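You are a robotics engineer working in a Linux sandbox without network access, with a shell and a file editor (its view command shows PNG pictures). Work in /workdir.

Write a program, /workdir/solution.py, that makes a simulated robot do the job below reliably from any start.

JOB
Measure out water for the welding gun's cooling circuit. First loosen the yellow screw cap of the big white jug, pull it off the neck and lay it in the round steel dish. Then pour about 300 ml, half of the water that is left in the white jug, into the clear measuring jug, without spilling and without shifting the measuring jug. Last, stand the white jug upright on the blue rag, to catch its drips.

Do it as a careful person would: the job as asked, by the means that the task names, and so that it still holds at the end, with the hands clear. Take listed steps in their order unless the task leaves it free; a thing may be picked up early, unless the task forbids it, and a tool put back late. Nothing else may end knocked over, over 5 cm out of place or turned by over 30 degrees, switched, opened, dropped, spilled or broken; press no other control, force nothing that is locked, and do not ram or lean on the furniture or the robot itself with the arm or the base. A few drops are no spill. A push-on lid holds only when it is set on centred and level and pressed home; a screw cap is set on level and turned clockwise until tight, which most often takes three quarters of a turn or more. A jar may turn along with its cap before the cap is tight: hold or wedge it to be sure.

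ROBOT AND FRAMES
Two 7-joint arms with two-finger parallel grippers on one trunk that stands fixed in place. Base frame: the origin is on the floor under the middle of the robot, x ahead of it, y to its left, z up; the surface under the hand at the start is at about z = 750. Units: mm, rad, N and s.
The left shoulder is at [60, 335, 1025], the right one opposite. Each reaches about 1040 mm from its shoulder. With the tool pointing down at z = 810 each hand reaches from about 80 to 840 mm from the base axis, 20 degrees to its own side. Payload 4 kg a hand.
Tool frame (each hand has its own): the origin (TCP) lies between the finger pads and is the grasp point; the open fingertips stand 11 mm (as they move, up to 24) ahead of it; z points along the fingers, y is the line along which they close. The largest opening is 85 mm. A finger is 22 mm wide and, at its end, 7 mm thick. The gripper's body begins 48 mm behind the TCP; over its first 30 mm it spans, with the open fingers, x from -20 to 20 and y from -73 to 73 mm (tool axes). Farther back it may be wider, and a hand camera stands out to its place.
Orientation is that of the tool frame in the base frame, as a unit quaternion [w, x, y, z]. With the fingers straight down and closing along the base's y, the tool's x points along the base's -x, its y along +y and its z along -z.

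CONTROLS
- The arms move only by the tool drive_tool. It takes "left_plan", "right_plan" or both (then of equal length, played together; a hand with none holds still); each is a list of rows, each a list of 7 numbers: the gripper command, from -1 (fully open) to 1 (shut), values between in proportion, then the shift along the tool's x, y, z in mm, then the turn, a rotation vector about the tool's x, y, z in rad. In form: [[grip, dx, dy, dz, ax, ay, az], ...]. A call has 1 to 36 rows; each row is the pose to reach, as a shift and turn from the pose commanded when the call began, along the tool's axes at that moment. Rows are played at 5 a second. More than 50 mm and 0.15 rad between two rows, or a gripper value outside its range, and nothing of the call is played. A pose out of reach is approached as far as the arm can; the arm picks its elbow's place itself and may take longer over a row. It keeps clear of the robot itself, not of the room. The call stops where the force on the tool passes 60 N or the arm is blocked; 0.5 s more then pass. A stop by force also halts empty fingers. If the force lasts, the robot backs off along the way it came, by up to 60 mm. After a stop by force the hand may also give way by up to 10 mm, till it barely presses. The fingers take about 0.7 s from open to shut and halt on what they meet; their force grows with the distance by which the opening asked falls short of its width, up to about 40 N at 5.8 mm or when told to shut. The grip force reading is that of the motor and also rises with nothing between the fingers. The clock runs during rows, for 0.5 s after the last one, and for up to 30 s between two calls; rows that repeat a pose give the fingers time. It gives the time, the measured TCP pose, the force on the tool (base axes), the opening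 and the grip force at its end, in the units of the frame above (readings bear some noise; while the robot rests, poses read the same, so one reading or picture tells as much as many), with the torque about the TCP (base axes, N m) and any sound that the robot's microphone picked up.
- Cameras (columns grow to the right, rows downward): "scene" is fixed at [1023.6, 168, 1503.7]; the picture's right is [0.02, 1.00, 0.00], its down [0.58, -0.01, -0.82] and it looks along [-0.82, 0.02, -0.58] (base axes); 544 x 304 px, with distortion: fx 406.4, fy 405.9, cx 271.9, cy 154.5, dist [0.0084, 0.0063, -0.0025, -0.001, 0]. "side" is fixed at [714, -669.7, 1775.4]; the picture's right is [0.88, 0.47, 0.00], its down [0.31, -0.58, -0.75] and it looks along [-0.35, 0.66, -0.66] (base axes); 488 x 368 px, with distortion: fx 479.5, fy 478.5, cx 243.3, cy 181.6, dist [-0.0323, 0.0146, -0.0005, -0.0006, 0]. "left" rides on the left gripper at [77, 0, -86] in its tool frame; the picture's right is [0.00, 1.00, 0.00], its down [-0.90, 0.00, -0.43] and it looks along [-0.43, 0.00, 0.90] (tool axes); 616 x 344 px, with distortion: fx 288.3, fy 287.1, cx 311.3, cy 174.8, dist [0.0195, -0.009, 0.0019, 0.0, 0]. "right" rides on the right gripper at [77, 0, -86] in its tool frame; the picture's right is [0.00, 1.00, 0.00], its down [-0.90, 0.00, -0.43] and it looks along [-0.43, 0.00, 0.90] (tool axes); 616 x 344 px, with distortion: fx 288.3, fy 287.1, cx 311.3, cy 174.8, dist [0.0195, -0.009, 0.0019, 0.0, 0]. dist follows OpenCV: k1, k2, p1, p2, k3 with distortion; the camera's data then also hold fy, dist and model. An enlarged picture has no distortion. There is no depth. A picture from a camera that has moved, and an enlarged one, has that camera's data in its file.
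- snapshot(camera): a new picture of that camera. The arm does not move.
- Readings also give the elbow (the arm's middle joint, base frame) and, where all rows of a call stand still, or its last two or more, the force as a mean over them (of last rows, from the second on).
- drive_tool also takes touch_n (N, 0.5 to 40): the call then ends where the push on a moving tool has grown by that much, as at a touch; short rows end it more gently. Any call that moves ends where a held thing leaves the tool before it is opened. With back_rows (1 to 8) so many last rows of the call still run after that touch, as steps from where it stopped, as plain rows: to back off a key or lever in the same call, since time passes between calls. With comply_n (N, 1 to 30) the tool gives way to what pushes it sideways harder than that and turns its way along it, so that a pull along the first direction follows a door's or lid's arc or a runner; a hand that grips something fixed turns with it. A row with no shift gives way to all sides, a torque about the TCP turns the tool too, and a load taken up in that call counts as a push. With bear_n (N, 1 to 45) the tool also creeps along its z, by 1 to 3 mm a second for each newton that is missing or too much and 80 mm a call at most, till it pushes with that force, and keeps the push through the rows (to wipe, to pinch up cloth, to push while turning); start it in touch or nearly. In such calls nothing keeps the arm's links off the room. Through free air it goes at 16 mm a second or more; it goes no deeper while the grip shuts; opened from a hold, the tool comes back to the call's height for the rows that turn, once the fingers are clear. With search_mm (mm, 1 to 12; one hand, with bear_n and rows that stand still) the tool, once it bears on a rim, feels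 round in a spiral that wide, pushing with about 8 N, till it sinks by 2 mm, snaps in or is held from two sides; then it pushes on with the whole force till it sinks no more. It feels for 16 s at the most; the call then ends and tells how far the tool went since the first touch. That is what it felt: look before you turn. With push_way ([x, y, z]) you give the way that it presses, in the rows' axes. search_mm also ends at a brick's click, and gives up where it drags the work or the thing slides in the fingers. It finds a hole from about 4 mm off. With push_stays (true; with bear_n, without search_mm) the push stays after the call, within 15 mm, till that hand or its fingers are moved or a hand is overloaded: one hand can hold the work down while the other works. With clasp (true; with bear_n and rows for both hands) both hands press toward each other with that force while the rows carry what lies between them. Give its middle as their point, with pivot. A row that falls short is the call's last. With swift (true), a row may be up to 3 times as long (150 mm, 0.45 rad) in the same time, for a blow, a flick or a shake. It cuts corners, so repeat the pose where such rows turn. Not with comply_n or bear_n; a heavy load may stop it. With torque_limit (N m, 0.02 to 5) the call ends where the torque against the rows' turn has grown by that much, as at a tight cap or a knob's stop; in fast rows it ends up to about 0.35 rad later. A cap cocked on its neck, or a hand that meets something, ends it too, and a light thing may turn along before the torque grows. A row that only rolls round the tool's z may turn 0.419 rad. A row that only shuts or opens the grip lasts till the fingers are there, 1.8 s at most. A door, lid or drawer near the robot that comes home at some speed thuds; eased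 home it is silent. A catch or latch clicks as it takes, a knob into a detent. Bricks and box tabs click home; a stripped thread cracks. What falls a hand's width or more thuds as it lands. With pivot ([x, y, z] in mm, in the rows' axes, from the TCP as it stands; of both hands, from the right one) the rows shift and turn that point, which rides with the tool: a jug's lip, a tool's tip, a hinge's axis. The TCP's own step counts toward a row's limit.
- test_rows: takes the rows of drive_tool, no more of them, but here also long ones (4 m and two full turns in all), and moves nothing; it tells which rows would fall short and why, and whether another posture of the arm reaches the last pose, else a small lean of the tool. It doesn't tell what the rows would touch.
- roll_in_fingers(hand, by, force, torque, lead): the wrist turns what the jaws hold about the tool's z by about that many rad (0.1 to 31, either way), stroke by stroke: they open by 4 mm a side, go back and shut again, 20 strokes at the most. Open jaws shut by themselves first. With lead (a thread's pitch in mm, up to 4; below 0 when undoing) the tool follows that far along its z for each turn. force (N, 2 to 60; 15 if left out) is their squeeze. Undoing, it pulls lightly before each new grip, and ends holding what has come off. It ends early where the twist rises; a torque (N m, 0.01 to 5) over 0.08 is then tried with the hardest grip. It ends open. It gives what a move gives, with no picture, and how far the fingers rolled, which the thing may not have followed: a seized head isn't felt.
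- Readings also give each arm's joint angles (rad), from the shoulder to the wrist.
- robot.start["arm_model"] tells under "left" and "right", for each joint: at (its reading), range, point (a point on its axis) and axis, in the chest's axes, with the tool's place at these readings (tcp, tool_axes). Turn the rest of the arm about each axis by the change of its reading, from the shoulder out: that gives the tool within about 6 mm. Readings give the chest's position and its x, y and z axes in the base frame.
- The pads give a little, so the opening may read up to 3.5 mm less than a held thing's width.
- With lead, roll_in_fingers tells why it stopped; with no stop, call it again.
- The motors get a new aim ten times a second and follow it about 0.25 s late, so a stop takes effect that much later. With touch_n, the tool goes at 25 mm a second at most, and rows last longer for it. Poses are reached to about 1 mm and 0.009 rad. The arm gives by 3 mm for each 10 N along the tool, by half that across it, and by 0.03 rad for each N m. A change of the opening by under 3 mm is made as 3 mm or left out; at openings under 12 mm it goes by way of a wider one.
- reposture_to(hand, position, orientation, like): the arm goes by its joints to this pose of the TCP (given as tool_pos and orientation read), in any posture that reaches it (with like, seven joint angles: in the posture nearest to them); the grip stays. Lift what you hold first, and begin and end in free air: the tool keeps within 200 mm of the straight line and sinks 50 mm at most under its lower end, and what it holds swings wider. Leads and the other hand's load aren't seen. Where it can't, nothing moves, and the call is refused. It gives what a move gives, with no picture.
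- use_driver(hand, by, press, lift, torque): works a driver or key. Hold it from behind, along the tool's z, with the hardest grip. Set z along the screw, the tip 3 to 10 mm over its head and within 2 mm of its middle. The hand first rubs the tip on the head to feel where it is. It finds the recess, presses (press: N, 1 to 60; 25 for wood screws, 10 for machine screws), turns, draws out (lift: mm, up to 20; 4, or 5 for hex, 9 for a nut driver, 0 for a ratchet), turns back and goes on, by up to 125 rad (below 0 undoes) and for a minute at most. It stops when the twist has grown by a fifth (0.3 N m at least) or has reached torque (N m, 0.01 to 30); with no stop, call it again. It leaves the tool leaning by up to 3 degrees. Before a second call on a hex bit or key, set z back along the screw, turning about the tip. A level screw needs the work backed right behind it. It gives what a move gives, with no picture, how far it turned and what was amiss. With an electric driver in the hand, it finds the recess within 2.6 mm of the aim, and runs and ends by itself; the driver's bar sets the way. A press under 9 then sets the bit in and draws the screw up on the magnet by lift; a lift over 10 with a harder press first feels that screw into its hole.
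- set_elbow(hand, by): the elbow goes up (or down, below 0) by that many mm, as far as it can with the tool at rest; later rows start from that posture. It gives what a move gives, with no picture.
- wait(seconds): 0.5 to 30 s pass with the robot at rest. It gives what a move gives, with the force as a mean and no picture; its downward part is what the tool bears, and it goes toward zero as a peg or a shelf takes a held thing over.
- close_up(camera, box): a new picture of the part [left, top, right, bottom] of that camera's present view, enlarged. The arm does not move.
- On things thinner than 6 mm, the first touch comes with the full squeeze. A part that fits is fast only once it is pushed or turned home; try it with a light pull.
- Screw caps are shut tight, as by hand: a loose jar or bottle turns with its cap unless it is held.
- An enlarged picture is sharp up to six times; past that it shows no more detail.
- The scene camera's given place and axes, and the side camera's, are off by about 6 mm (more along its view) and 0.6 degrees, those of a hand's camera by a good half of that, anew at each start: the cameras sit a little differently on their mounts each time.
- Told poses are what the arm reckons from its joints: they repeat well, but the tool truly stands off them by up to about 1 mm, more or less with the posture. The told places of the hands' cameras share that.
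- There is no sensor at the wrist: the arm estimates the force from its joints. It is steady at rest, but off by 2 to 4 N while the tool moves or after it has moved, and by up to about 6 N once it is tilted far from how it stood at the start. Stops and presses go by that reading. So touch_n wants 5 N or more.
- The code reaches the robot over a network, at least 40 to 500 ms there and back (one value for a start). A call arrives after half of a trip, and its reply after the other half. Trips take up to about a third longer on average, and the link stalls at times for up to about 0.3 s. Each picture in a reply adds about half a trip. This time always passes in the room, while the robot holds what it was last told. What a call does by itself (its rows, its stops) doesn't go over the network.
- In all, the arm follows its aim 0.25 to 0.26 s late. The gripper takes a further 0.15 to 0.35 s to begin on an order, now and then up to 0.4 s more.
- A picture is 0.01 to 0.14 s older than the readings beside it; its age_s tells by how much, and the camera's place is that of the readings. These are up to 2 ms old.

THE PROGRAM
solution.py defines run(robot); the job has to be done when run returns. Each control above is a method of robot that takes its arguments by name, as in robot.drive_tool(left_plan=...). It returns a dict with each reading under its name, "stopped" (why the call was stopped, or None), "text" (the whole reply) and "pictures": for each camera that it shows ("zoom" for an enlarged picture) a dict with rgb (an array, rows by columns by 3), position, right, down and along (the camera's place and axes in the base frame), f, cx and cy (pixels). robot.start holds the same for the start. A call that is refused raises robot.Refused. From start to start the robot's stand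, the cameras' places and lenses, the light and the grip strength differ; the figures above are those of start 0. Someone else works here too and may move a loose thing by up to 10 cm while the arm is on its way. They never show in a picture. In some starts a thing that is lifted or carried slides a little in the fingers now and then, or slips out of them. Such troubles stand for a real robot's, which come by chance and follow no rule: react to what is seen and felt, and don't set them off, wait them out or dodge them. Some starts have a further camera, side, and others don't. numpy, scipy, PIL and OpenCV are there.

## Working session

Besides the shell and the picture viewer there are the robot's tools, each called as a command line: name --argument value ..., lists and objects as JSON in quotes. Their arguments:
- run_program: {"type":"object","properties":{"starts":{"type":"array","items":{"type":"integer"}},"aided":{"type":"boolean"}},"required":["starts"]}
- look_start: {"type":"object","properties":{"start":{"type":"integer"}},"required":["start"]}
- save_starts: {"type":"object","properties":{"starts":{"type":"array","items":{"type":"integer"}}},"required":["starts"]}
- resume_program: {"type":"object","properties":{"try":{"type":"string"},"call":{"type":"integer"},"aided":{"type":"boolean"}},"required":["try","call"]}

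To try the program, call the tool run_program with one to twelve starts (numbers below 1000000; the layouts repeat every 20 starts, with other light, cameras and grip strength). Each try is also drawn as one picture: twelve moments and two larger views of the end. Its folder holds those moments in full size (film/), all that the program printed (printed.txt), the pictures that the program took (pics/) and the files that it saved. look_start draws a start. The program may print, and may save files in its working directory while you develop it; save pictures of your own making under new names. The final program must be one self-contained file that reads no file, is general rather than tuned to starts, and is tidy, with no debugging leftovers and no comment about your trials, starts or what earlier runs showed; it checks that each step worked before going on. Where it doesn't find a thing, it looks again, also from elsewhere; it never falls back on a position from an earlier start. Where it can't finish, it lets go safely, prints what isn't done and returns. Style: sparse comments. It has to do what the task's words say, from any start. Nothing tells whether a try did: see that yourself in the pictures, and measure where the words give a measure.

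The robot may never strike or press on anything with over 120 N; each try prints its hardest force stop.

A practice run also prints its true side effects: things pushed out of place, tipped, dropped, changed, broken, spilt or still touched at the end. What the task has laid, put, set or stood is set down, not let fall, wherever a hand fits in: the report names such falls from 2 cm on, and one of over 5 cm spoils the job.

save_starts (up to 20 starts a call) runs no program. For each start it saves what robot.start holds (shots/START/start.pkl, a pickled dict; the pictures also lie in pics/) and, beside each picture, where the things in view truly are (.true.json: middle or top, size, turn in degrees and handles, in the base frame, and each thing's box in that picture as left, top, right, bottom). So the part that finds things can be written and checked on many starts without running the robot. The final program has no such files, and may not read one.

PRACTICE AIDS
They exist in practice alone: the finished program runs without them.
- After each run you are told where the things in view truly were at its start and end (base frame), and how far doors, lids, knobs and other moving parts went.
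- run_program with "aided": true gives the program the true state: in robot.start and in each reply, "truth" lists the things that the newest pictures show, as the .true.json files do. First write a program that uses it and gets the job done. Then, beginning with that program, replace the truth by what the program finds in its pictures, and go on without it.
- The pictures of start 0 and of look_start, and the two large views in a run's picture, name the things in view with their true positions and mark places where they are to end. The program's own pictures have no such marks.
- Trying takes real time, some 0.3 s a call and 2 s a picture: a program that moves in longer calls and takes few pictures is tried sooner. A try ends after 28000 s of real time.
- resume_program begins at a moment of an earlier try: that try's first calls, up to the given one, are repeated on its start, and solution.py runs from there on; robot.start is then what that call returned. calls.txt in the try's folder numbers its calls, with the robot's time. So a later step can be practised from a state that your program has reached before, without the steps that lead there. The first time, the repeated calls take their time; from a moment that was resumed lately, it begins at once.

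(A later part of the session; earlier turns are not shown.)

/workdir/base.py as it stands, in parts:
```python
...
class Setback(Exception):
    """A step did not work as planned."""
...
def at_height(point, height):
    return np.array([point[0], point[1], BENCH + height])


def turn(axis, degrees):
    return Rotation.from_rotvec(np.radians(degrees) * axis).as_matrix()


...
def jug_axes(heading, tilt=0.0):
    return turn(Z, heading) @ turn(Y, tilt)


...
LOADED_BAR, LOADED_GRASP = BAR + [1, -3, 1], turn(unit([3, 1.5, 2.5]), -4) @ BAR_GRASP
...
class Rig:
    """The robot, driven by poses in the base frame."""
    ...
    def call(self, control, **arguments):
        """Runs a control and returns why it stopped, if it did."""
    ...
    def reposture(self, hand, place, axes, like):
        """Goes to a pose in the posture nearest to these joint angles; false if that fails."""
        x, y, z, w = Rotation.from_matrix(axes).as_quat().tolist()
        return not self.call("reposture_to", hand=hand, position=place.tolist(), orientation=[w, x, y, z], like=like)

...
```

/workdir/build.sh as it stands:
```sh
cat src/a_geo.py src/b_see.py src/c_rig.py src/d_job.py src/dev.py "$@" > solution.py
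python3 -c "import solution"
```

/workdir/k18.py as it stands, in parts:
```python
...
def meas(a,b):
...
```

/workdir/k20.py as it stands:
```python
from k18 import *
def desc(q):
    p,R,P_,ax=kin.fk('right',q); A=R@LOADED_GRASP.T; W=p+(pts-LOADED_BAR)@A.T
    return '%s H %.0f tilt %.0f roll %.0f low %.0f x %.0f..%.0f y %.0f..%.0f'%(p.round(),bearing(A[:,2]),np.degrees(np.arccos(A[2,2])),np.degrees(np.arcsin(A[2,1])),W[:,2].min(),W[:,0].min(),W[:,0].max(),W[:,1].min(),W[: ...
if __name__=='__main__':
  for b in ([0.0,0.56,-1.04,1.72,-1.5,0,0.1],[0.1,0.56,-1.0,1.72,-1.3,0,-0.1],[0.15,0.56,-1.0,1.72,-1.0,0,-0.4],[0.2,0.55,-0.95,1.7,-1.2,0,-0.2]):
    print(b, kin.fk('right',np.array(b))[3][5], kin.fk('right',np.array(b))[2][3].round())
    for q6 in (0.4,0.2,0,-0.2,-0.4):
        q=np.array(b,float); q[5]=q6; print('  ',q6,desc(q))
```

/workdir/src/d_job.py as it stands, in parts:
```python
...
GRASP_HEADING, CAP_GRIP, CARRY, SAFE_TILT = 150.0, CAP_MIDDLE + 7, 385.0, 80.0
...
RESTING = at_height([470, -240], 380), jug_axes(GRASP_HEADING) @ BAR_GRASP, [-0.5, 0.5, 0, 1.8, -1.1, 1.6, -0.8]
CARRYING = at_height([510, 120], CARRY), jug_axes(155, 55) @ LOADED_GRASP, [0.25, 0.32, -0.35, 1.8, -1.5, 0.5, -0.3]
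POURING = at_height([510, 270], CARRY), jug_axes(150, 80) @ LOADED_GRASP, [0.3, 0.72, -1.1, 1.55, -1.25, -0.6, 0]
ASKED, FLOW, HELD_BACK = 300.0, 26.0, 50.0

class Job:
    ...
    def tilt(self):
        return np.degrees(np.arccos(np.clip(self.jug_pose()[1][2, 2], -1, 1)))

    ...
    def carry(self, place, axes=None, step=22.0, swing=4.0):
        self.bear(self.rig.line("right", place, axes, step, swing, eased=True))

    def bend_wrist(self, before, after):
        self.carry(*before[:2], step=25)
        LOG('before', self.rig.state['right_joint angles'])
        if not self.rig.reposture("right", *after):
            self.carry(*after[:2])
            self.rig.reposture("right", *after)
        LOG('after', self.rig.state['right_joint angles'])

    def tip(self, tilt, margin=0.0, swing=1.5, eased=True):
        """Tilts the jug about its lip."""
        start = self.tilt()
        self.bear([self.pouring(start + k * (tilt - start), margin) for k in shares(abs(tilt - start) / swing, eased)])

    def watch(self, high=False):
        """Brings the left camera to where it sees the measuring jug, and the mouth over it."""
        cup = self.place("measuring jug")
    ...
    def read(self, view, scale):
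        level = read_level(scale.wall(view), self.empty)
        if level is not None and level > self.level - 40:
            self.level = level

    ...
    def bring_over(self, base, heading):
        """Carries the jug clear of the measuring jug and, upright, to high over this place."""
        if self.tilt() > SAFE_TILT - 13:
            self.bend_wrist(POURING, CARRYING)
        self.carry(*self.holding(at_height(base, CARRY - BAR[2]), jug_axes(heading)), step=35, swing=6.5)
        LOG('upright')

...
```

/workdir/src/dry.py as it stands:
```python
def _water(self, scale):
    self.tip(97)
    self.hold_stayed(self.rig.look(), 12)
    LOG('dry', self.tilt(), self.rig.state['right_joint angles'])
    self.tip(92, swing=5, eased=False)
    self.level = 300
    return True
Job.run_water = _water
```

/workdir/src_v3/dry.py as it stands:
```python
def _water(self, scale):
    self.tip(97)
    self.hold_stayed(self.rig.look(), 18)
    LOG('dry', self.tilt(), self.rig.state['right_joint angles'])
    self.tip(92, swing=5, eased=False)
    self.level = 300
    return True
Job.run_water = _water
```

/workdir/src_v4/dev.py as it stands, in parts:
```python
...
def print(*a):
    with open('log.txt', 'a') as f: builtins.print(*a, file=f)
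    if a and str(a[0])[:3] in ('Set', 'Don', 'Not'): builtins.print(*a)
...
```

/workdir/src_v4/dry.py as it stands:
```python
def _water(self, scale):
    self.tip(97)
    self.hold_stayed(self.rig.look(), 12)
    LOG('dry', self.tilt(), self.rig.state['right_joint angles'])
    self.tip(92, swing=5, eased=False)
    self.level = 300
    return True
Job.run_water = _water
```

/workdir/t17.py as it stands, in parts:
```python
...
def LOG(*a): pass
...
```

```bash
cd /workdir && cat src/a_geo.py; cat pr.py
```

```text
"""Uncap the white jug, pour half of its water into the measuring jug, stand it on the rag."""
from collections import namedtuple

import cv2
import numpy as np
from scipy.ndimage import map_coordinates
from scipy.spatial.transform import Rotation

Y, Z = np.eye(3)[1:]
BENCH = 750.0
LEFT_SHOULDER, RIGHT_SHOULDER = np.array([[60.0, 335.0, 1025.0], [60.0, -335.0, 1025.0]])

# Sizes in mm. Jug frame: origin under the neck, x away from the handle, z up.
JUG_TOP, MOUTH_RADIUS, NECK_LENGTH = 255.0, 20.5, 9.0
BAR, BAR_WIDTH = np.array([-70.0, 0.0, 160.0]), 24.0
LIP = np.array([MOUTH_RADIUS, 0.0, JUG_TOP])
# The water in ml that the jug keeps at a tilt in degrees.
TILTS = np.array([95, 99, 103, 107, 111, 115, 119, 123, 127, 131, 135.0])
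KEPT = np.array([1227, 1007, 782, 568, 423, 325, 252, 197, 153, 117, 90.0])
CAP_WIDTH, CAP_HEIGHT, CAP_MIDDLE, CAP_ROLL = 48.0, 22.0, 260.0, 80.0
DISH_RIM, DISH_RADIUS, DISH_FLOOR = 42.0, 74.5, 14.0
CUP_RIM, CUP_RADIUS, CUP_FLOOR, CUP_FLOOR_RADIUS = 144.0, 59.3, 4.0, 48.5
CUP_SCALE = ([4.0, 37.5, 67.5, 95.0], [0.0, 250.0, 500.0, 750.0])
WALL_HEIGHTS = np.arange(-4, 75, 0.25)
RAG_HALF, RAG_TOP = 93.0, 3.0

Sighting = namedtuple("Sighting", "place quality heading", defaults=[0.0])


class Setback(Exception):
    """A step did not work as planned."""


def unit(v):
    return np.asarray(v, float) / np.linalg.norm(v)


def toward(degrees):
    a = np.radians(degrees)
    return np.stack([np.cos(a), np.sin(a), 0 * a], -1)


def bearing(v):
    return np.degrees(np.arctan2(v[1], v[0]))


def wrap(degrees, period=360.0):
    return (degrees + period / 2) % period - period / 2


def apart(a, b):
    return float(np.linalg.norm((a - b)[:2]))


def at_height(point, height):
    return np.array([point[0], point[1], BENCH + height])


def turn(axis, degrees):
    return Rotation.from_rotvec(np.radians(degrees) * axis).as_matrix()


def frame(z, y):
    z = unit(z)
    y = unit(y - z * (y @ z))
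    return np.column_stack([np.cross(y, z), y, z])


def downward(yaw):
    """Tool pointing down, its camera on the side of this bearing."""
    return frame(-Z, toward(yaw - 90))


def overlook(place, height):
    """Left tool pose over a place; far from the shoulder it leans, to stay in reach."""
    lean = np.clip((np.linalg.norm(at_height(place, height + 310) - LEFT_SHOULDER) - 660) / 4, 0, 35)
    return at_height(place, height), turn(toward(bearing(place - LEFT_SHOULDER) - 90), lean) @ downward(0)


def camera_pose(place, target):
    """Tool pose that puts the hand camera at place, under the fingers, looking at target."""
    along = unit(target - place)
    down = unit(Z - along * along[2])
    axes = frame(0.903 * along - 0.43 * down, np.cross(down, along))
    return place - axes @ [77.0, 0.0, -86.0], axes


def jug_axes(heading, tilt=0.0):
    return turn(Z, heading) @ turn(Y, tilt)


# The bar is taken from the side, so that the pads bear the jug's tipping moment.
BAR_GRASP = frame(toward(-65) - np.tan(np.radians(15)) * Z, toward(25))
# Under the jug's weight the pads give by about this much.
LOADED_BAR, LOADED_GRASP = BAR + [1, -3, 1], turn(unit([3, 1.5, 2.5]), -4) @ BAR_GRASP
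import sys,re,glob
for d in sys.argv[1:]:
  for f in sorted(glob.glob(f'runs/{d}/log.txt')):
    print('=====',f)
    for l in open(f):
        l=l.rstrip()
        l=re.sub(r'(\d\.\d\d)\d+',r'\1',l).replace('array','').replace('np.float64','').replace('None,None','').replace('Sighting(place=','').replace('quality=','').replace('heading=','')
        l=l.replace('the force on the tool changed by as much as was asked; the commanded pose now lies on the row\'s line, as far along as the tool got','TOUCH')
        l=re.sub(r' +',' ',l)
        print(l[:260])
```

```bash
cd /workdir && cp base.py solution.py && python3 k20.py; grep -h "over cup\|before\|after" runs/029*/log.txt runs/034*/log.txt runs/035*/log.txt runs/036*/log.txt | sed 's/| w.*//' | head -50; cp final_v1.py solution.py
```

```text
[0.0, 0.56, -1.04, 1.72, -1.5, 0, 0.1] [0.54 0.16 0.83] [ 279. -339. 1384.]
   0.4 [ 388.  236. 1201.] H -174 tilt 62 roll -14 low 986 x 275..536 y 180..334
   0.2 [ 440.  222. 1170.] H 174 tilt 64 roll -8 low 958 x 329..595 y 146..306
   0 [ 490.  197. 1143.] H 162 tilt 67 roll -2 low 939 x 381..648 y 93..281
   -0.2 [ 535.  161. 1121.] H 150 tilt 71 roll 3 low 923 x 428..692 y 33..241
   -0.4 [ 574.  116. 1104.] H 140 tilt 77 roll 7 low 915 x 471..726 y -31..193
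[0.1, 0.56, -1.0, 1.72, -1.3, 0, -0.1] [0.35 0.3  0.89] [ 279. -316. 1384.]
   0.4 [ 340.  254. 1168.] H -171 tilt 60 roll -8 low 952 x 222..487 y 194..342
   0.2 [ 398.  246. 1148.] H 177 tilt 64 roll -4 low 937 x 286..550 y 176..318
   0 [ 454.  226. 1132.] H 165 tilt 68 roll -1 low 929 x 346..612 y 129..304
   -0.2 [ 507.  196. 1121.] H 154 tilt 72 roll 2 low 926 x 403..667 y 75..276
   -0.4 [ 554.  157. 1115.] H 143 tilt 77 roll 3 low 929 x 456..710 y 15..236
[0.15, 0.56, -1.0, 1.72, -1.0, 0, -0.4] [0.05 0.41 0.91] [ 278. -306. 1384.]
   0.4 [ 303.  254. 1135.] H -171 tilt 58 roll -2 low 920 x 181..450 y 182..330
   0.2 [ 365.  255. 1131.] H 178 tilt 63 roll -1 low 921 x 253..514 y 189..316
   0 [ 426.  245. 1132.] H 168 tilt 68 roll -1 low 929 x 318..583 y 154..320
   -0.2 [ 484.  225. 1138.] H 158 tilt 72 roll -2 low 942 x 383..645 y 111..309
   -0.4 [ 536.  194. 1148.] H 148 tilt 77 roll -4 low 960 x 445..697 y 61..283
[0.2, 0.55, -0.95, 1.7, -1.2, 0, -0.2] [0.22 0.36 0.91] [ 273. -295. 1386.]
   0.4 [ 308.  271. 1155.] H -169 tilt 61 roll -6 low 940 x 189..457 y 206..354
   0.2 [ 368.  268. 1142.] H 179 tilt 65 roll -3 low 933 x 258..519 y 204..333
   0 [ 427.  254. 1133.] H 168 tilt 69 roll -1 low 932 x 322..586 y 162..327
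   -0.2 [ 484.  228. 1129.] H 157 tilt 74 roll 0 low 937 x 384..645 y 112..307
   -0.4 [ 534.  193. 1130.] H 146 tilt 79 roll 1 low 948 x 441..694 y 56..274
45.1 heading after turn 150.0 0.9034116037808161 
138.6 before [0.4, 0.372, -0.353, 1.731, -1.642, 0.244, 0.038] 
142.1 after [-0.031, 0.56, -1.051, 1.716, -1.553, -0.098, 0.169] 
147.6 over cup [0.562, 0.885, -0.902, 1.304, -1.222, -0.595, -0.185] 
198.1 before [0.052, 0.494, -0.89, 1.719, -1.227, -0.003, -0.223] 
200.3 after [0.396, 0.37, -0.361, 1.73, -1.639, 0.236, 0.038] 
51.2 heading after turn 150.0 0.9327479946955127 
198.6 before [0.38, 0.375, -0.377, 1.73, -1.642, 0.239, 0.047] 
201.4 after [-0.031, 0.559, -1.045, 1.716, -1.532, -0.091, 0.15] 
207.2 over cup [0.386, 0.888, -0.953, 1.332, -1.377, -0.33, 0.12] 
274.2 before [-0.028, 0.56, -1.045, 1.721, -1.415, -0.098, 0.03] 
276.9 after [0.4, 0.37, -0.353, 1.731, -1.637, 0.241, 0.038] 
52.0 heading after turn 151.5 0.9127501057927039 
152.8 before [0.384, 0.375, -0.374, 1.731, -1.649, 0.237, 0.054] 
155.6 after [-0.03, 0.56, -1.045, 1.714, -1.536, -0.093, 0.154] 
161.5 over cup [0.398, 0.864, -0.951, 1.384, -1.363, -0.278, 0.108] 
325.7 before [-0.033, 0.56, -1.051, 1.719, -1.473, -0.098, 0.089] 
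328.6 after [0.4, 0.372, -0.349, 1.726, -1.614, 0.248, 0.012] 
45.1 heading after turn 150.0 
137.7 before [0.251, 0.321, -0.323, 1.801, -1.497, 0.515, -0.279] 
143.1 after [1.168, 0.466, 0.33, 1.593, -2.196, 0.101, 0.405] 
147.0 over cup [1.279, 0.724, 0.421, 1.306, -2.297, -0.07, 0.298] 
160.9 before [1.218, 0.473, 0.41, 1.59, -1.955, 0.129, 0.141] 
165.0 after [0.255, 0.318, -0.325, 1.801, -1.485, 0.501, -0.281] 
226.3 before [0.227, 0.325, -0.358, 1.799, -1.492, 0.496, -0.264] 
231.9 after [1.141, 0.464, 0.298, 1.588, -2.169, 0.089, 0.387] 
236.5 over cup [1.286, 0.728, 0.436, 1.299, -2.293, -0.077, 0.291] 
249.4 before [1.185, 0.469, 0.365, 1.592, -2.058, 0.119, 0.248] 
255.3 after [0.239, 0.321, -0.344, 1.798, -1.477, 0.501, -0.291] 
316.8 before [0.215, 0.326, -0.374, 1.792, -1.459, 0.497, -0.304] 
321.0 after [1.154, 0.464, 0.311, 1.592, -2.203, 0.091, 0.419] 
326.4 over cup [1.297, 0.731, 0.457, 1.304, -2.33, -0.063, 0.319] 
344.0 before [1.302, 0.49, 0.553, 1.595, -1.874, 0.199, 0.01] 
348.3 after [0.239, 0.323, -0.339, 1.798, -1.484, 0.511, -0.283] 
45.3 heading after turn 151.5 
134.5 before [0.23, 0.325, -0.351, 1.798, -1.48, 0.503, -0.288] 
139.6 after [1.155, 0.466, 0.318, 1.593, -2.208, 0.101, 0.421] 
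143.7 over cup [0.92, 0.632, 0.003, 1.433, -1.997, 0.164, 0.391] 
156.2 before [1.103, 0.459, 0.237, 1.583, -2.278, 0.065, 0.515] 
161.3 after [0.25, 0.319, -0.33, 1.799, -1.492, 0.504, -0.274] 
219.3 before [0.223, 0.326, -0.36, 1.798, -1.48, 0.504, -0.286] 
224.6 after [1.147, 0.463, 0.3, 1.592, -2.215, 0.089, 0.419] 
228.1 over cup [0.904, 0.632, -0.014, 1.435, -1.986, 0.161, 0.401] 
242.4 before [1.126, 0.461, 0.274, 1.599, -2.379, 0.094, 0.604] 
249.3 after [0.237, 0.319, -0.349, 1.801, -1.492, 0.494, -0.272] 
308.9 before [0.241, 0.325, -0.337, 1.787, -1.442, 0.508, -0.332] 
312.9 after [1.159, 0.463, 0.316, 1.595, -2.271, 0.098, 0.489] 
316.5 over cup [0.955, 0.634, 0.07, 1.443, -2.049, 0.197, 0.422] 
333.1 before [1.115, 0.461, 0.255, 1.588, -2.339, 0.075, 0.565] 
337.9 after [0.255, 0.319, -0.319, 1.799, -1.494, 0.513, -0.269] grep: runs/035*/log.txt: No such file or directory
grep: runs/036*/log.txt: No such file or directory
```

```bash
cd /workdir && cp base.py solution.py && cat > k21.py <<'E'
from k20 import *
def near(p,A,like):
    def f(q):
        a,B,_,_=kin.fk('right',q); return np.r_[(a-p)/10,Rotation.from_matrix(B@A.T).as_rotvec()*20,0.01*(q-like)]
    return least_squares(f,like).x
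for b,plus,minus in (([0.15,0.55,-0.98,1.71,-1.25,0,-0.15],0.17,-0.27),([0.1,0.55,-1.0,1.72,-1.3,0,-0.1],0.15,-0.25)):
    W={}
    for q6 in (plus,minus):
        q=np.array(b,float); q[5]=q6; W[q6]=(q,kin.fk('right',q)[:2]); print(q,desc(q))
    for a,c in ((plus,minus),(minus,plus)):
        print('from',a)
        for d in (1,-1):
          q=W[a][0]
          for q3 in (np.arange(b[2],-0.2,0.07) if d>0 else np.arange(b[2]-0.05,-1.3,-0.05)):
            q,e=ik3(*W[a][1],q,q3); like=q.copy(); like[5]=c
            t1=near(*W[c][1],like); t2=W[c][0]
            print('  ',q,kin.fk('right',q)[2][3].round(),meas(q,t1)[:8],meas(q,t2)[:8],t1[[2,5]])
E
python3 k21.py; cp final_v1.py solution.py
```

```text
[ 0.15  0.55 -0.98  1.71 -1.25  0.17 -0.15] [ 389.  256. 1146.] H 176 tilt 65 roll -3 low 937 x 279..542 y 186..326
[ 0.15  0.55 -0.98  1.71 -1.25 -0.27 -0.15] [ 511.  202. 1127.] H 152 tilt 75 roll 1 low 937 x 412..672 y 76..281
from 0.17
   [ 0.15  0.55 -0.98  1.71 -1.25  0.17 -0.15] [ 274. -306. 1386.] dev 0.0  dev 0.0  [-0.98 -0.27]
   [ 0.19  0.52 -0.91  1.71 -1.34  0.21 -0.09] [ 263. -300. 1392.] dev 0.5  dev 0.4  [-0.97 -0.26]
   [ 0.22  0.5  -0.84  1.71 -1.39  0.25 -0.06] [ 253. -294. 1397.] dev 0.9  dev 0.8  [-0.95 -0.25]
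   [ 0.26  0.47 -0.77  1.71 -1.44  0.29 -0.04] [ 244. -288. 1401.] dev 1.3  dev 1.2  [-0.93 -0.24]
   [ 0.31  0.45 -0.7   1.72 -1.47  0.33 -0.02] [ 235. -282. 1405.] dev 1.7  dev 1.5  [-0.91 -0.23]
   [ 0.35  0.44 -0.63  1.72 -1.5   0.36 -0.02] [ 227. -276. 1407.] dev 2.0  dev 1.8  [-0.89 -0.22]
   [ 0.4   0.42 -0.56  1.72 -1.52  0.39 -0.01] [ 219. -270. 1410.] dev 2.4  dev 2.2  [-0.87 -0.21]
   [ 0.44  0.41 -0.49  1.72 -1.54  0.42 -0.01] [ 211. -265. 1412.] dev 2.8  dev 2.5  [-0.85 -0.2 ]
   [ 0.49  0.4  -0.42  1.72 -1.56  0.45 -0.01] [ 204. -259. 1414.] dev 3.1  dev 2.9  [-0.84 -0.19]
   [ 0.54  0.39 -0.35  1.72 -1.58  0.48 -0.01] [ 198. -254. 1415.] dev 3.5  dev 3.3  [-0.83 -0.18]
   [ 0.59  0.38 -0.28  1.73 -1.6   0.5  -0.01] [ 191. -249. 1416.] dev 3.9  dev 3.7  [-0.81 -0.18]
   [ 0.64  0.37 -0.21  1.73 -1.61  0.53 -0.01] [ 185. -243. 1417.] dev 1.5  dev 4.1  [-0.01  0.17]
   [ 0.13  0.57 -1.03  1.71 -1.16  0.14 -0.22] [ 282. -310. 1381.] dev 0.4  dev 0.4  [-0.97 -0.27]
   [ 0.1   0.6  -1.08  1.71 -1.    0.11 -0.36] [ 291. -315. 1376.] dev 0.7  dev 1.0  [-0.93 -0.24]
   [ 0.08  0.62 -1.13  1.71 -0.73  0.08 -0.61] [ 300. -319. 1370.] dev 1.0  dev 2.1  [-0.68 -0.11]
   [ 0.07  0.65 -1.18  1.71 -0.2   0.06 -1.12] [ 310. -323. 1363.] dev 2.5  dev 4.2  [-0.52 -0.06]
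   [ 0.05  0.68 -1.23  1.71  0.48  0.07 -1.77] [ 320. -327. 1356.] dev 3.7  dev 6.9  [-0.42 -0.06]
   [ 0.04  0.71 -1.28  1.7   0.93  0.1  -2.19] [ 330. -330. 1348.] dev 4.8  dev 8.9  [-0.35 -0.07]
from -0.27
   [ 0.15  0.55 -0.98  1.71 -1.25 -0.27 -0.15] [ 274. -306. 1386.] dev 0.0  dev 0.0  [-0.98  0.17]
   [ 0.19  0.52 -0.91  1.71 -1.22 -0.23 -0.21] [ 263. -300. 1392.] dev 0.3  dev 0.3  [-0.98  0.17]
   [ 0.22  0.5  -0.84  1.71 -1.18 -0.19 -0.27] [ 253. -294. 1397.] dev 0.7  dev 0.7  [-0.99  0.16]
   [ 0.26  0.47 -0.77  1.71 -1.12 -0.16 -0.36] [ 244. -288. 1401.] dev 1.0  dev 1.2  [-1.02  0.14]
   [ 0.31  0.46 -0.7   1.71 -1.02 -0.12 -0.48] [ 235. -282. 1405.] dev 1.3  dev 1.8  [-1.07  0.11]
   [ 0.35  0.44 -0.63  1.72 -0.87 -0.1  -0.66] [ 227. -276. 1407.] dev 1.7  dev 2.5  [-1.11  0.09]
   [ 0.4   0.42 -0.56  1.72 -0.62 -0.07 -0.93] [ 219. -271. 1410.] dev 2.2  dev 3.5  [-1.15  0.07]
   [ 0.44  0.41 -0.49  1.72 -0.23 -0.06 -1.34] [ 211. -265. 1412.] dev 2.8  dev 4.8  [-1.18  0.06]
   [ 0.49  0.4  -0.42  1.72  0.24 -0.06 -1.82] [ 205. -259. 1414.] dev 3.5  dev 6.2  [-1.22  0.06]
   [ 0.54  0.39 -0.35  1.72  0.61 -0.07 -2.21] [ 198. -254. 1415.] dev 4.2  dev 7.4  [-1.25  0.08]
   [ 0.59  0.38 -0.28  1.72  0.85 -0.09 -2.47] [ 191. -249. 1416.] dev 4.9  dev 8.3  [-1.28  0.09]
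   [ 0.64  0.37 -0.21  1.72  0.99 -0.11 -2.63] [ 185. -243. 1417.] dev 5.5  dev 9.0  [-1.3   0.11]
   [ 0.13  0.57 -1.03  1.71 -1.26 -0.3  -0.12] [ 282. -310. 1382.] dev 0.2  dev 0.2  [-0.98  0.17]
   [ 0.1   0.6  -1.08  1.71 -1.27 -0.34 -0.08] [ 291. -315. 1376.] dev 0.5  dev 0.4  [-0.99  0.17]
   [ 0.08  0.62 -1.13  1.71 -1.27 -0.37 -0.05] [ 300. -319. 1370.] dev 0.7  dev 0.6  [-0.99  0.16]
   [ 0.07  0.65 -1.18  1.71 -1.28 -0.41 -0.03] [ 310. -323. 1364.] dev 0.9  dev 0.7  [-0.99  0.16]
   [ 0.05  0.68 -1.23  1.71 -1.27 -0.45  0.  ] [ 320. -327. 1356.] dev 1.1  dev 0.9  [-1.    0.16]
   [ 0.04  0.71 -1.28  1.71 -1.27 -0.49  0.03] [ 330. -330. 1348.] dev 1.3  dev 1.0  [-1.    0.16]
[ 0.1   0.55 -1.    1.72 -1.3   0.15 -0.1 ] [ 411.  242. 1147.] H 174 tilt 65 roll -4 low 939 x 301..565 y 165..316
[ 0.1   0.55 -1.    1.72 -1.3  -0.25 -0.1 ] [ 519.  187. 1124.] H 151 tilt 74 roll 2 low 932 x 417..678 y 60..267
from 0.15
   [ 0.1   0.55 -1.    1.72 -1.3   0.15 -0.1 ] [ 275. -317. 1386.] dev 0.0  dev 0.0  [-1.   -0.25]
   [ 0.14  0.52 -0.93  1.72 -1.38  0.19 -0.04] [ 264. -310. 1392.] dev 0.4  dev 0.4  [-0.98 -0.24]
   [ 0.17  0.5  -0.86  1.72 -1.44  0.23 -0.02] [ 254. -304. 1397.] dev 0.8  dev 0.7  [-0.96 -0.23]
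   [ 0.21  0.47 -0.79  1.72 -1.47  0.27 -0.  ] [ 245. -298. 1402.] dev 1.1  dev 1.0  [-0.94 -0.21]
   [ 0.26  0.45 -0.72  1.72 -1.51  0.31  0.01] [ 236. -291. 1405.] dev 1.4  dev 1.3  [-0.92 -0.2 ]
   [ 0.3   0.43 -0.65  1.73 -1.53  0.34  0.01] [ 228. -285. 1408.] dev 1.8  dev 1.6  [-0.9  -0.19]
   [ 0.35  0.42 -0.58  1.73 -1.55  0.37  0.01] [ 220. -279. 1411.] dev 2.1  dev 1.9  [-0.88 -0.18]
   [ 0.39  0.41 -0.51  1.73 -1.57  0.4   0.01] [ 213. -273. 1413.] dev 2.4  dev 2.3  [-0.86 -0.17]
   [ 0.44  0.39 -0.44  1.73 -1.59  0.43  0.01] [ 206. -268. 1414.] dev 2.8  dev 2.6  [-0.85 -0.16]
   [ 0.49  0.38 -0.37  1.73 -1.6   0.46  0.01] [ 200. -262. 1416.] dev 1.1  dev 3.0  [-0.17  0.14]
   [ 0.54  0.37 -0.3   1.73 -1.62  0.49  0.01] [ 194. -257. 1417.] dev 1.2  dev 3.3  [-0.15  0.15]
   [ 0.59  0.37 -0.23  1.74 -1.63  0.51  0.01] [ 188. -251. 1418.] dev 1.2  dev 3.7  [-0.12  0.16]
   [ 0.08  0.57 -1.05  1.72 -1.2   0.12 -0.18] [ 283. -321. 1381.] dev 0.4  dev 0.4  [-1.   -0.25]
   [ 0.06  0.6  -1.1   1.72 -1.03  0.09 -0.32] [ 292. -326. 1376.] dev 0.7  dev 1.0  [-0.95 -0.22]
   [ 0.04  0.62 -1.15  1.72 -0.66  0.06 -0.68] [ 301. -331. 1370.] dev 1.5  dev 2.3  [-0.65 -0.07]
   [ 0.02  0.65 -1.2   1.72  0.15  0.05 -1.46] [ 311. -335. 1363.] dev 2.6  dev 5.2  [-0.53 -0.04]
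   [ 0.    0.68 -1.25  1.72  0.85  0.07 -2.14] [ 321. -339. 1355.] dev 3.6  dev 7.8  [-0.45 -0.05]
from -0.25
   [ 0.1   0.55 -1.    1.72 -1.3  -0.25 -0.1 ] [ 275. -317. 1386.] dev 0.0  dev 0.0  [-1.    0.15]
   [ 0.13  0.52 -0.93  1.72 -1.28 -0.21 -0.15] [ 264. -310. 1392.] dev 0.3  dev 0.3  [-1.    0.15]
   [ 0.17  0.5  -0.86  1.72 -1.24 -0.17 -0.22] [ 254. -304. 1397.] dev 0.6  dev 0.6  [-1.01  0.15]
   [ 0.21  0.47 -0.79  1.72 -1.17 -0.13 -0.31] [ 245. -298. 1402.] dev 0.9  dev 1.1  [-1.04  0.12]
   [ 0.26  0.45 -0.72  1.72 -1.06 -0.1  -0.44] [ 236. -291. 1405.] dev 1.2  dev 1.6  [-1.09  0.09]
   [ 0.3   0.43 -0.65  1.73 -0.86 -0.07 -0.66] [ 228. -285. 1408.] dev 1.6  dev 2.4  [-1.13  0.06]
   [ 0.34  0.42 -0.58  1.73 -0.46 -0.05 -1.08] [ 220. -279. 1411.] dev 2.1  dev 3.6  [-1.17  0.05]
   [ 0.39  0.41 -0.51  1.73  0.17 -0.04 -1.73] [ 213. -274. 1413.] dev 2.8  dev 5.2  [-1.21  0.05]
   [ 0.44  0.39 -0.44  1.73  0.69 -0.06 -2.27] [ 206. -268. 1414.] dev 3.5  dev 6.5  [-1.24  0.06]
   [ 0.49  0.38 -0.37  1.73  0.96 -0.08 -2.56] [ 200. -262. 1416.] dev 4.1  dev 7.4  [-1.27  0.08]
   [ 0.54  0.37 -0.3   1.73  1.1  -0.1  -2.72] [ 194. -257. 1417.] dev 4.7  dev 8.1  [-1.29  0.1 ]
   [ 0.59  0.37 -0.23  1.73  1.19 -0.12 -2.82] [ 188. -251. 1418.] dev 1.6  dev 8.8  [-0.34 -0.47]
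   [ 0.08  0.57 -1.05  1.72 -1.31 -0.28 -0.07] [ 283. -321. 1381.] dev 0.2  dev 0.2  [-1.    0.15]
   [ 0.06  0.6  -1.1   1.72 -1.31 -0.32 -0.04] [ 292. -326. 1376.] dev 0.4  dev 0.3  [-1.01  0.15]
   [ 0.04  0.62 -1.15  1.72 -1.32 -0.35 -0.01] [ 301. -330. 1370.] dev 0.6  dev 0.5  [-1.01  0.14]
   [ 0.02  0.65 -1.2   1.72 -1.32 -0.39  0.01] [ 311. -335. 1363.] dev 0.8  dev 0.6  [-1.02  0.14]
   [ 0.    0.68 -1.25  1.72 -1.31 -0.43  0.04] [ 321. -339. 1355.] dev 0.9  dev 0.7  [-1.02  0.14]
```

```bash
cd /workdir && cp base.py solution.py && cat > k22.py <<'E'
from k20 import *
def near(p,A,like):
    def f(q):
        a,B,_,_=kin.fk('right',q); return np.r_[(a-p)/10,Rotation.from_matrix(B@A.T).as_rotvec()*20,0.01*(q-like)]
    return least_squares(f,like).x
def pose(x,y,h,H,t): return at_height([x,y],h), jug_axes(H,t)@LOADED_GRASP
for Wp,Wm in (((390,250,385,174,65),(510,205,385,153,74)),((395,240,385,173,64),(505,200,385,154,73)),((400,235,385,172,63),(515,195,385,152,73))):
    print(Wp,Wm)
    Wp,Wm=pose(*Wp),pose(*Wm)
    qp,_=ik3(*Wp,np.array([0.15,0.55,-0.98,1.71,-1.25,0.17,-0.15]),-0.92); qm,_=ik3(*Wm,np.array([0.15,0.55,-0.98,1.71,-1.25,-0.27,-0.15]),-0.97)
    print(qp,desc(qp)); print(qm,desc(qm))
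    for W,q0,q1 in ((Wp,qp,qm),(Wm,qm,qp)):
        for d in (1,-1):
          q=q0
          for q3 in (np.arange(q0[2],-0.5,0.1) if d>0 else np.arange(q0[2]-0.07,-1.2,-0.07)):
            q,e=ik3(*W,q,q3)
            print('  ',q,kin.fk('right',q)[2][3].round(),meas(q,q1)[:8])
E
python3 k22.py; cp final_v1.py solution.py
```

```text
(390, 250, 385, 174, 65) (510, 205, 385, 153, 74)
[ 0.18  0.52 -0.92  1.7  -0.97  0.19 -0.46] [ 390.  250. 1135.] H 174 tilt 65 roll -0 low 929 x 280..543 y 174..315
[ 0.15  0.54 -0.97  1.7  -1.22 -0.23 -0.19] [ 510.  205. 1135.] H 153 tilt 74 roll -0 low 944 x 410..671 y 81..287
   [ 0.18  0.52 -0.92  1.7  -0.97  0.19 -0.46] [ 261. -301. 1393.] dev 1.6 
   [ 0.24  0.48 -0.82  1.7  -1.14  0.24 -0.33] [ 247. -292. 1400.] dev 0.8 
   [ 0.3   0.45 -0.72  1.7  -1.24  0.29 -0.26] [ 234. -284. 1405.] dev 0.3 
   [ 0.36  0.43 -0.62  1.71 -1.31  0.33 -0.21] [ 222. -276. 1409.] dev 0.5 
   [ 0.43  0.41 -0.52  1.71 -1.36  0.38 -0.18] [ 211. -268. 1412.] dev 1.1 
   [ 0.15  0.54 -0.99  1.7  -0.79  0.16 -0.61] [ 272. -307. 1387.] dev 2.3 
   [ 0.12  0.58 -1.06  1.7  -0.5   0.13 -0.88] [ 284. -312. 1381.] dev 3.4 
   [ 0.09  0.61 -1.13  1.7  -0.06  0.11 -1.28] [ 297. -318. 1373.] dev 5.0 
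   [ 0.06  0.65 -1.2   1.7   0.43  0.12 -1.75] [ 310. -324. 1363.] dev 7.0 
   [ 0.15  0.54 -0.97  1.7  -1.22 -0.23 -0.19] [ 272. -307. 1388.] dev 1.6 
   [ 0.2   0.5  -0.87  1.7  -1.15 -0.17 -0.3 ] [ 257. -298. 1396.] dev 0.8 
   [ 0.25  0.47 -0.77  1.71 -1.02 -0.13 -0.47] [ 243. -290. 1402.] dev 0.2 
   [ 0.32  0.44 -0.67  1.71 -0.75 -0.09 -0.77] [ 231. -281. 1406.] dev 1.5 
   [ 0.38  0.42 -0.57  1.71 -0.23 -0.06 -1.32] [ 219. -273. 1410.] dev 3.5 
   [ 0.11  0.57 -1.04  1.7  -1.24 -0.27 -0.13] [ 283. -313. 1381.] dev 2.1 
   [ 0.08  0.61 -1.11  1.7  -1.26 -0.32 -0.08] [ 295. -319. 1374.] dev 2.5 
   [ 0.06  0.65 -1.18  1.7  -1.27 -0.37 -0.04] [ 308. -325. 1365.] dev 2.9 
(395, 240, 385, 173, 64) (505, 200, 385, 154, 73)
[ 0.16  0.5  -0.92  1.72 -1.02  0.2  -0.43] [ 395.  240. 1135.] H 173 tilt 64 roll -0 low 928 x 283..547 y 162..306
[ 0.12  0.53 -0.97  1.72 -1.2  -0.19 -0.22] [ 505.  200. 1135.] H 154 tilt 73 roll -0 low 942 x 404..666 y 79..282
   [ 0.16  0.5  -0.92  1.72 -1.02  0.2  -0.43] [ 258. -307. 1396.] dev 1.1 
   [ 0.21  0.47 -0.82  1.72 -1.17  0.25 -0.32] [ 243. -298. 1402.] dev 0.5 
   [ 0.27  0.44 -0.72  1.72 -1.26  0.3  -0.25] [ 231. -290. 1407.] dev 0.2 
   [ 0.34  0.42 -0.62  1.72 -1.33  0.35 -0.21] [ 219. -281. 1411.] dev 0.7 
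   [ 0.4   0.4  -0.52  1.72 -1.38  0.39 -0.19] [ 209. -273. 1414.] dev 1.3 
   [ 0.12  0.53 -0.99  1.72 -0.86  0.17 -0.56] [ 268. -313. 1390.] dev 1.7 
   [ 0.09  0.56 -1.06  1.71 -0.61  0.14 -0.79] [ 280. -319. 1383.] dev 2.6 
   [ 0.06  0.6  -1.13  1.71 -0.21  0.12 -1.16] [ 292. -325. 1376.] dev 3.8 
   [ 0.03  0.64 -1.2   1.71  0.3   0.12 -1.63] [ 306. -331. 1366.] dev 5.5 
   [ 0.12  0.53 -0.97  1.72 -1.2  -0.19 -0.22] [ 267. -313. 1391.] dev 1.1 
   [ 0.17  0.49 -0.87  1.72 -1.09 -0.13 -0.37] [ 252. -304. 1398.] dev 0.3 
   [ 0.23  0.46 -0.77  1.72 -0.85 -0.09 -0.65] [ 239. -295. 1404.] dev 1.0 
   [ 0.29  0.43 -0.67  1.72 -0.3  -0.06 -1.23] [ 227. -287. 1409.] dev 3.2 
   [ 0.36  0.41 -0.57  1.73  0.47 -0.06 -2.02] [ 216. -278. 1412.] dev 5.9 
   [ 0.09  0.56 -1.04  1.72 -1.24 -0.23 -0.15] [ 278. -319. 1384.] dev 1.6 
   [ 0.06  0.59 -1.11  1.72 -1.27 -0.28 -0.09] [ 291. -326. 1377.] dev 2.1 
   [ 0.03  0.63 -1.18  1.72 -1.28 -0.33 -0.04] [ 304. -332. 1368.] dev 2.4 
(400, 235, 385, 172, 63) (515, 195, 385, 152, 73)
[ 0.14  0.5  -0.92  1.72 -1.04  0.21 -0.43] [ 400.  235. 1135.] H 172 tilt 63 roll -0 low 926 x 286..552 y 154..303
[ 0.12  0.53 -0.97  1.71 -1.21 -0.22 -0.22] [ 515.  195. 1135.] H 152 tilt 73 roll -0 low 942 x 413..675 y 70..278
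   [ 0.14  0.5  -0.92  1.72 -1.04  0.21 -0.43] [ 256. -310. 1396.] dev 1.2 
   [ 0.2   0.47 -0.82  1.72 -1.17  0.26 -0.33] [ 243. -301. 1403.] dev 0.6 
   [ 0.26  0.44 -0.72  1.72 -1.27  0.31 -0.27] [ 230. -292. 1408.] dev 0.3 
   [ 0.32  0.41 -0.62  1.73 -1.33  0.35 -0.23] [ 219. -284. 1412.] dev 0.7 
   [ 0.39  0.39 -0.52  1.73 -1.38  0.39 -0.2 ] [ 208. -276. 1415.] dev 1.3 
   [ 0.11  0.53 -0.99  1.72 -0.88  0.17 -0.56] [ 267. -316. 1391.] dev 1.9 
   [ 0.07  0.56 -1.06  1.72 -0.64  0.14 -0.78] [ 279. -323. 1384.] dev 2.7 
   [ 0.04  0.59 -1.13  1.72 -0.25  0.12 -1.14] [ 291. -329. 1377.] dev 4.1 
   [ 0.02  0.63 -1.2   1.72  0.26  0.12 -1.62] [ 304. -335. 1367.] dev 5.9 
   [ 0.12  0.53 -0.97  1.71 -1.21 -0.22 -0.22] [ 268. -313. 1390.] dev 1.2 
   [ 0.17  0.49 -0.87  1.72 -1.13 -0.16 -0.34] [ 254. -304. 1398.] dev 0.5 
   [ 0.23  0.46 -0.77  1.72 -0.97 -0.11 -0.54] [ 240. -295. 1403.] dev 0.6 
   [ 0.29  0.44 -0.67  1.72 -0.65 -0.08 -0.89] [ 228. -286. 1408.] dev 2.1 
   [ 0.36  0.41 -0.57  1.72 -0.05 -0.06 -1.52] [ 217. -278. 1412.] dev 4.4 
   [ 0.09  0.56 -1.04  1.71 -1.24 -0.26 -0.16] [ 280. -319. 1384.] dev 1.7 
   [ 0.06  0.6  -1.11  1.71 -1.26 -0.31 -0.11] [ 292. -326. 1376.] dev 2.1 
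   [ 0.03  0.63 -1.18  1.71 -1.27 -0.36 -0.06] [ 305. -332. 1367.] dev 2.5 
```

```bash
cd /workdir && cp base.py solution.py && cat > k23.py <<'E'
from k20 import *
for q6 in (0.2,-0.27):
    q=np.array([0.15,0.55,-0.98,1.71,-1.25,q6,-0.15]); p,R,_,_=kin.fk('right',q)
    print(p-[0,0,750], Rotation.from_matrix(R@LOADED_GRASP.T).as_euler('ZYZ',degrees=True), desc(q))
E
python3 k23.py; cp final_v1.py solution.py
```

```text
[379.85 258.08 397.97] [178.04  64.35  -4.24] [ 380.  258. 1148.] H 178 tilt 64 roll -4 low 938 x 270..531 y 192..327
[510.97 201.97 377.2 ] [151.85  74.88   1.13] [ 511.  202. 1127.] H 152 tilt 75 roll 1 low 937 x 412..672 y 76..281
```

```bash
cd /workdir && python3 - <<'E'
p='src/d_job.py'; s=open(p).read()
a=s.index('CARRYING = at_height'); b=s.index('ASKED, FLOW')
s=s[:a]+'''CARRYING = (at_height([380, 258], 398), jug_axes(178, 64.5) @ turn(Z, -4) @ LOADED_GRASP,
            [0.15, 0.55, -0.98, 1.71, -1.25, 0.2, -0.15])
POURING = (at_height([511, 202], 377), jug_axes(152, 75) @ turn(Z, 1) @ LOADED_GRASP,
           [0.15, 0.55, -0.98, 1.71, -1.25, -0.27, -0.15])
ELBOW_HEIGHT = 1388.0
'''+s[b:]
a=s.index('    def bend_wrist'); b=s.index('    def tip(')
s=s[:a]+'''    def bend_wrist(self, before, after):
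        """With the elbow low, the wrist alone takes the hand from the one pose to the other."""
        rig = self.rig
        self.carry(*before[:2], step=25)
        LOG('arrived', rig.state['right_joint angles'], rig.state['right_elbow'])
        for _ in range(2):
            rig.call("set_elbow", hand="right", by=ELBOW_HEIGHT - rig.state["right_elbow"][2])
            LOG('before', rig.state['right_joint angles'], rig.state['right_elbow'])
            if rig.reposture("right", *after):
                LOG('after', rig.state['right_joint angles'])
                return
        self.carry(*after[:2])
        LOG('after by rows', rig.state['right_joint angles'])

'''+s[b:]
s=s.replace('if self.tilt() > SAFE_TILT - 13:','if self.tilt() > 70:')
open(p,'w').write(s)
E
cat > src/x4.py <<'E'
_st = dict(n=0)
_aim = Job.aim
def _a(self):
    r = _aim(self)
    _st['n'] += 1
    if _st['n'] <= 2: raise Setback('test')
    return r
Job.aim = _a
_rp = Rig.reposture
def _r(self, hand, place, axes, like):
    if _st['n'] == 2 and like is CARRYING[2]: LOG('FAKE REFUSAL'); return False
    return _rp(self, hand, place, axes, like)
Rig.reposture = _r
E
sh build.sh src/dry.py src/x4.py
```

```text
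(no output)
```

run_program --starts '[2028,20,21]' --aided true

```text
start 2028: the program ran to its end; ended at 398 s after 168 calls; force stops 0; side effects: none; picture: runs/037_start2028/film.png
truly, at the start (base frame, mm): deionised water jug middle [400.0, 100.0, 884.0], turned -90.0 degrees; measuring jug middle [395.0, 380.0, 822.0], turned 0.0 degrees; shop rag middle [363.0, -142.0, 753.0], its own corners [[266.0, -48.0, 753.0], [267.0, -233.0, 753.0], [453.0, -233.0, 755.0], [453.0, -48.0, 753.0]], 100% lying open; lid middle [400.0, 100.0, 1010.0], turned -90.0 degrees; marker pen middle [518.0, -140.0, 759.0], turned -95.0 degrees; worn electrode cap middle [580.0, -35.0, 761.0], turned -90.0 degrees; worn electrode cap middle [580.0, -125.0, 761.0], turned -90.0 degrees; reinforcing bracket middle [560.0, 42.0, 775.0], turned -83.0 degrees; worn electrode cap middle [600.0, -80.0, 761.0], turned -90.0 degrees; reinforcing bracket middle [556.0, 114.0, 775.0], turned -88.0 degrees; blue bracket tray middle [560.0, 150.0, 759.0], turned -90.0 degrees; yellow toggle lever middle [876.0, 16.0, 993.0], turned to -0.1 degrees (shut 0.0, open 60.0)
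truly, at the end (base frame, mm): deionised water jug middle [395.0, 56.0, 884.0], turned -23.0 degrees; measuring jug middle [395.0, 380.0, 822.0], turned 0.0 degrees; shop rag middle [363.0, -142.0, 753.0], its own corners [[266.0, -48.0, 753.0], [267.0, -233.0, 753.0], [453.0, -233.0, 755.0], [453.0, -48.0, 753.0]], 100% lying open; lid middle [370.0, 577.0, 775.0], turned -94.0 degrees; marker pen middle [518.0, -140.0, 759.0], turned -95.0 degrees; parts dish middle [370.0, 580.0, 771.0], turned -90.0 degrees; worn electrode cap middle [580.0, -125.0, 761.0], turned -90.0 degrees; clamp switch middle [391.0, -530.0, 839.0], turned to 0.0 degrees (shut 0.0, open 60.0); wire brush middle [525.0, 470.0, 770.0], turned -86.0 degrees; worn electrode cap middle [600.0, -80.0, 761.0], turned -90.0 degrees; worn electrode cap middle [580.0, -35.0, 761.0], turned -90.0 degrees; blue reset button middle [305.0, -530.0, 834.0], slid to -0.0 (shut 0.0, open 4.0)
truly, parts that move: yellow toggle lever turns from 0 (shut) to 60 (open) degrees: -0.1 at the start, -0.1 to -0.1 on the way, -0.1 at the end; clamp switch turns from 0 (shut) to 60 (open) degrees: 0 at the start, 0 to 0 on the way, 0 at the end; blue reset button slides from 0 (shut) to 4 (open) mm: -0 at the start, -0 to -0 on the way, -0 at the end; blue air valve turns from 0 (shut) to 90 (open) degrees: 0 at the start, 0 to 0 on the way, 0 at the end
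Setback: the white jug has slid too far in the fingers
Setback: test
Setback: the white jug has slid too far in the fingers
Setback: the left hand fell short: None
Setback: the left hand fell short: None
Not done: pouring the water, standing the white jug on the rag

start 20: the program ran to its end; ended at 393 s after 162 calls; force stops 0; side effects: none; picture: runs/037_start20/film.png
truly, at the start (base frame, mm): deionised water jug middle [450.0, 150.0, 884.0], turned -90.0 degrees; measuring jug middle [445.0, 430.0, 822.0], turned 0.0 degrees; shop rag middle [413.0, -92.0, 753.0], its own corners [[316.0, 2.0, 753.0], [317.0, -183.0, 753.0], [503.0, -183.0, 755.0], [503.0, 2.0, 753.0]], 100% lying open; lid middle [450.0, 150.0, 1010.0], turned -90.0 degrees
truly, at the end (base frame, mm): deionised water jug middle [405.0, -77.0, 888.0], turned -2.0 degrees; measuring jug middle [445.0, 430.0, 822.0], turned 0.0 degrees; shop rag middle [412.0, -93.0, 753.0], its own corners [[315.0, 1.0, 753.0], [317.0, -184.0, 753.0], [503.0, -184.0, 755.0], [502.0, 1.0, 753.0]], 100% lying open; marker pen middle [568.0, -90.0, 759.0], turned -95.0 degrees; worn electrode cap middle [630.0, -75.0, 761.0], turned -90.0 degrees; worn electrode cap middle [650.0, -30.0, 761.0], turned -90.0 degrees; clamp switch middle [441.0, -480.0, 839.0], turned to 0.0 degrees (shut 0.0, open 60.0); worn electrode cap middle [630.0, 15.0, 761.0], turned -90.0 degrees; blue reset button middle [355.0, -480.0, 834.0], slid to -0.0 (shut 0.0, open 4.0); reinforcing bracket middle [610.0, 92.0, 775.0], turned -83.0 degrees; weld switch middle [441.0, -555.0, 839.0], turned to 0.0 degrees (shut 0.0, open 60.0); zero count button middle [355.0, -555.0, 834.0], slid to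 -0.0 (shut 0.0, open 4.0); reinforcing bracket middle [606.0, 164.0, 775.0], turned -88.0 degrees; program dial middle [441.0, -630.0, 839.0], turned to 0.0 degrees (shut 0.0, open 90.0)
truly, parts that move: clamp switch turns from 0 (shut) to 60 (open) degrees: 0 at the start, 0 to 0 on the way, 0 at the end; blue reset button slides from 0 (shut) to 4 (open) mm: -0 at the start, -0 to -0 on the way, -0 at the end; weld switch turns from 0 (shut) to 60 (open) degrees: 0 at the start, 0 to 0 on the way, 0 at the end; zero count button slides from 0 (shut) to 4 (open) mm: -0 at the start, -0 to -0 on the way, -0 at the end; yellow toggle lever turns from 0 (shut) to 60 (open) degrees: -0.1 at the start, -0.1 to -0.1 on the way, -0.1 at the end; blue air valve turns from 0 (shut) to 90 (open) degrees: 0 at the start, 0 to 0 on the way, 0 at the end; program dial turns from 0 (shut) to 90 (open) degrees: 0 at the start, 0 to 0 on the way, 0 at the end
Setback: test
Setback: test
Done, with about 300 ml in the measuring jug.

start 21: the program ran to its end; ended at 505 s after 200 calls; force stops 0; side effects: none; picture: runs/037_start21/film.png
truly, at the start (base frame, mm): deionised water jug middle [450.0, 100.0, 884.0], turned -90.0 degrees; measuring jug middle [445.0, 380.0, 822.0], turned 0.0 degrees; shop rag middle [413.0, -142.0, 753.0], its own corners [[316.0, -48.0, 753.0], [317.0, -233.0, 753.0], [503.0, -233.0, 755.0], [503.0, -48.0, 753.0]], 100% lying open; lid middle [450.0, 100.0, 1010.0], turned -90.0 degrees; marker pen middle [568.0, -140.0, 759.0], turned -95.0 degrees
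truly, at the end (base frame, mm): deionised water jug middle [411.0, -140.0, 888.0], turned 3.0 degrees; measuring jug middle [445.0, 380.0, 822.0], turned 0.0 degrees; shop rag middle [409.0, -143.0, 753.0], its own corners [[315.0, -46.0, 753.0], [311.0, -232.0, 753.0], [497.0, -237.0, 755.0], [501.0, -52.0, 753.0]], 100% lying open; marker pen middle [568.0, -140.0, 759.0], turned -95.0 degrees; worn electrode cap middle [630.0, -125.0, 761.0], turned -90.0 degrees; worn electrode cap middle [650.0, -80.0, 761.0], turned -90.0 degrees; clamp switch middle [441.0, -530.0, 839.0], turned to 0.0 degrees (shut 0.0, open 60.0); worn electrode cap middle [630.0, -35.0, 761.0], turned -90.0 degrees; blue reset button middle [355.0, -530.0, 834.0], slid to -0.0 (shut 0.0, open 4.0); reinforcing bracket middle [610.0, 42.0, 775.0], turned -83.0 degrees; weld switch middle [441.0, -605.0, 839.0], turned to 0.0 degrees (shut 0.0, open 60.0); zero count button middle [355.0, -605.0, 834.0], slid to -0.0 (shut 0.0, open 4.0); reinforcing bracket middle [606.0, 114.0, 775.0], turned -88.0 degrees; program dial middle [441.0, -680.0, 839.0], turned to 0.0 degrees (shut 0.0, open 90.0)
truly, parts that move: clamp switch turns from 0 (shut) to 60 (open) degrees: 0 at the start, 0 to 0 on the way, 0 at the end; blue reset button slides from 0 (shut) to 4 (open) mm: -0 at the start, -0 to -0 on the way, -0 at the end; green cooling water valve turns from 0 (shut) to 90 (open) degrees: 0 at the start, 0 to 0 on the way, 0 at the end; blue air valve turns from 0 (shut) to 90 (open) degrees: 0 at the start, 0 to 0 on the way, 0 at the end; weld switch turns from 0 (shut) to 60 (open) degrees: 0 at the start, 0 to 0 on the way, 0 at the end; zero count button slides from 0 (shut) to 4 (open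) mm: -0 at the start, -0 to -0 on the way, -0 at the end; program dial turns from 0 (shut) to 90 (open) degrees: 0 at the start, 0 to 0 on the way, 0 at the end
Setback: test
Setback: the white jug has slid too far in the fingers
Setback: test
Done, with about 300 ml in the measuring jug.
```

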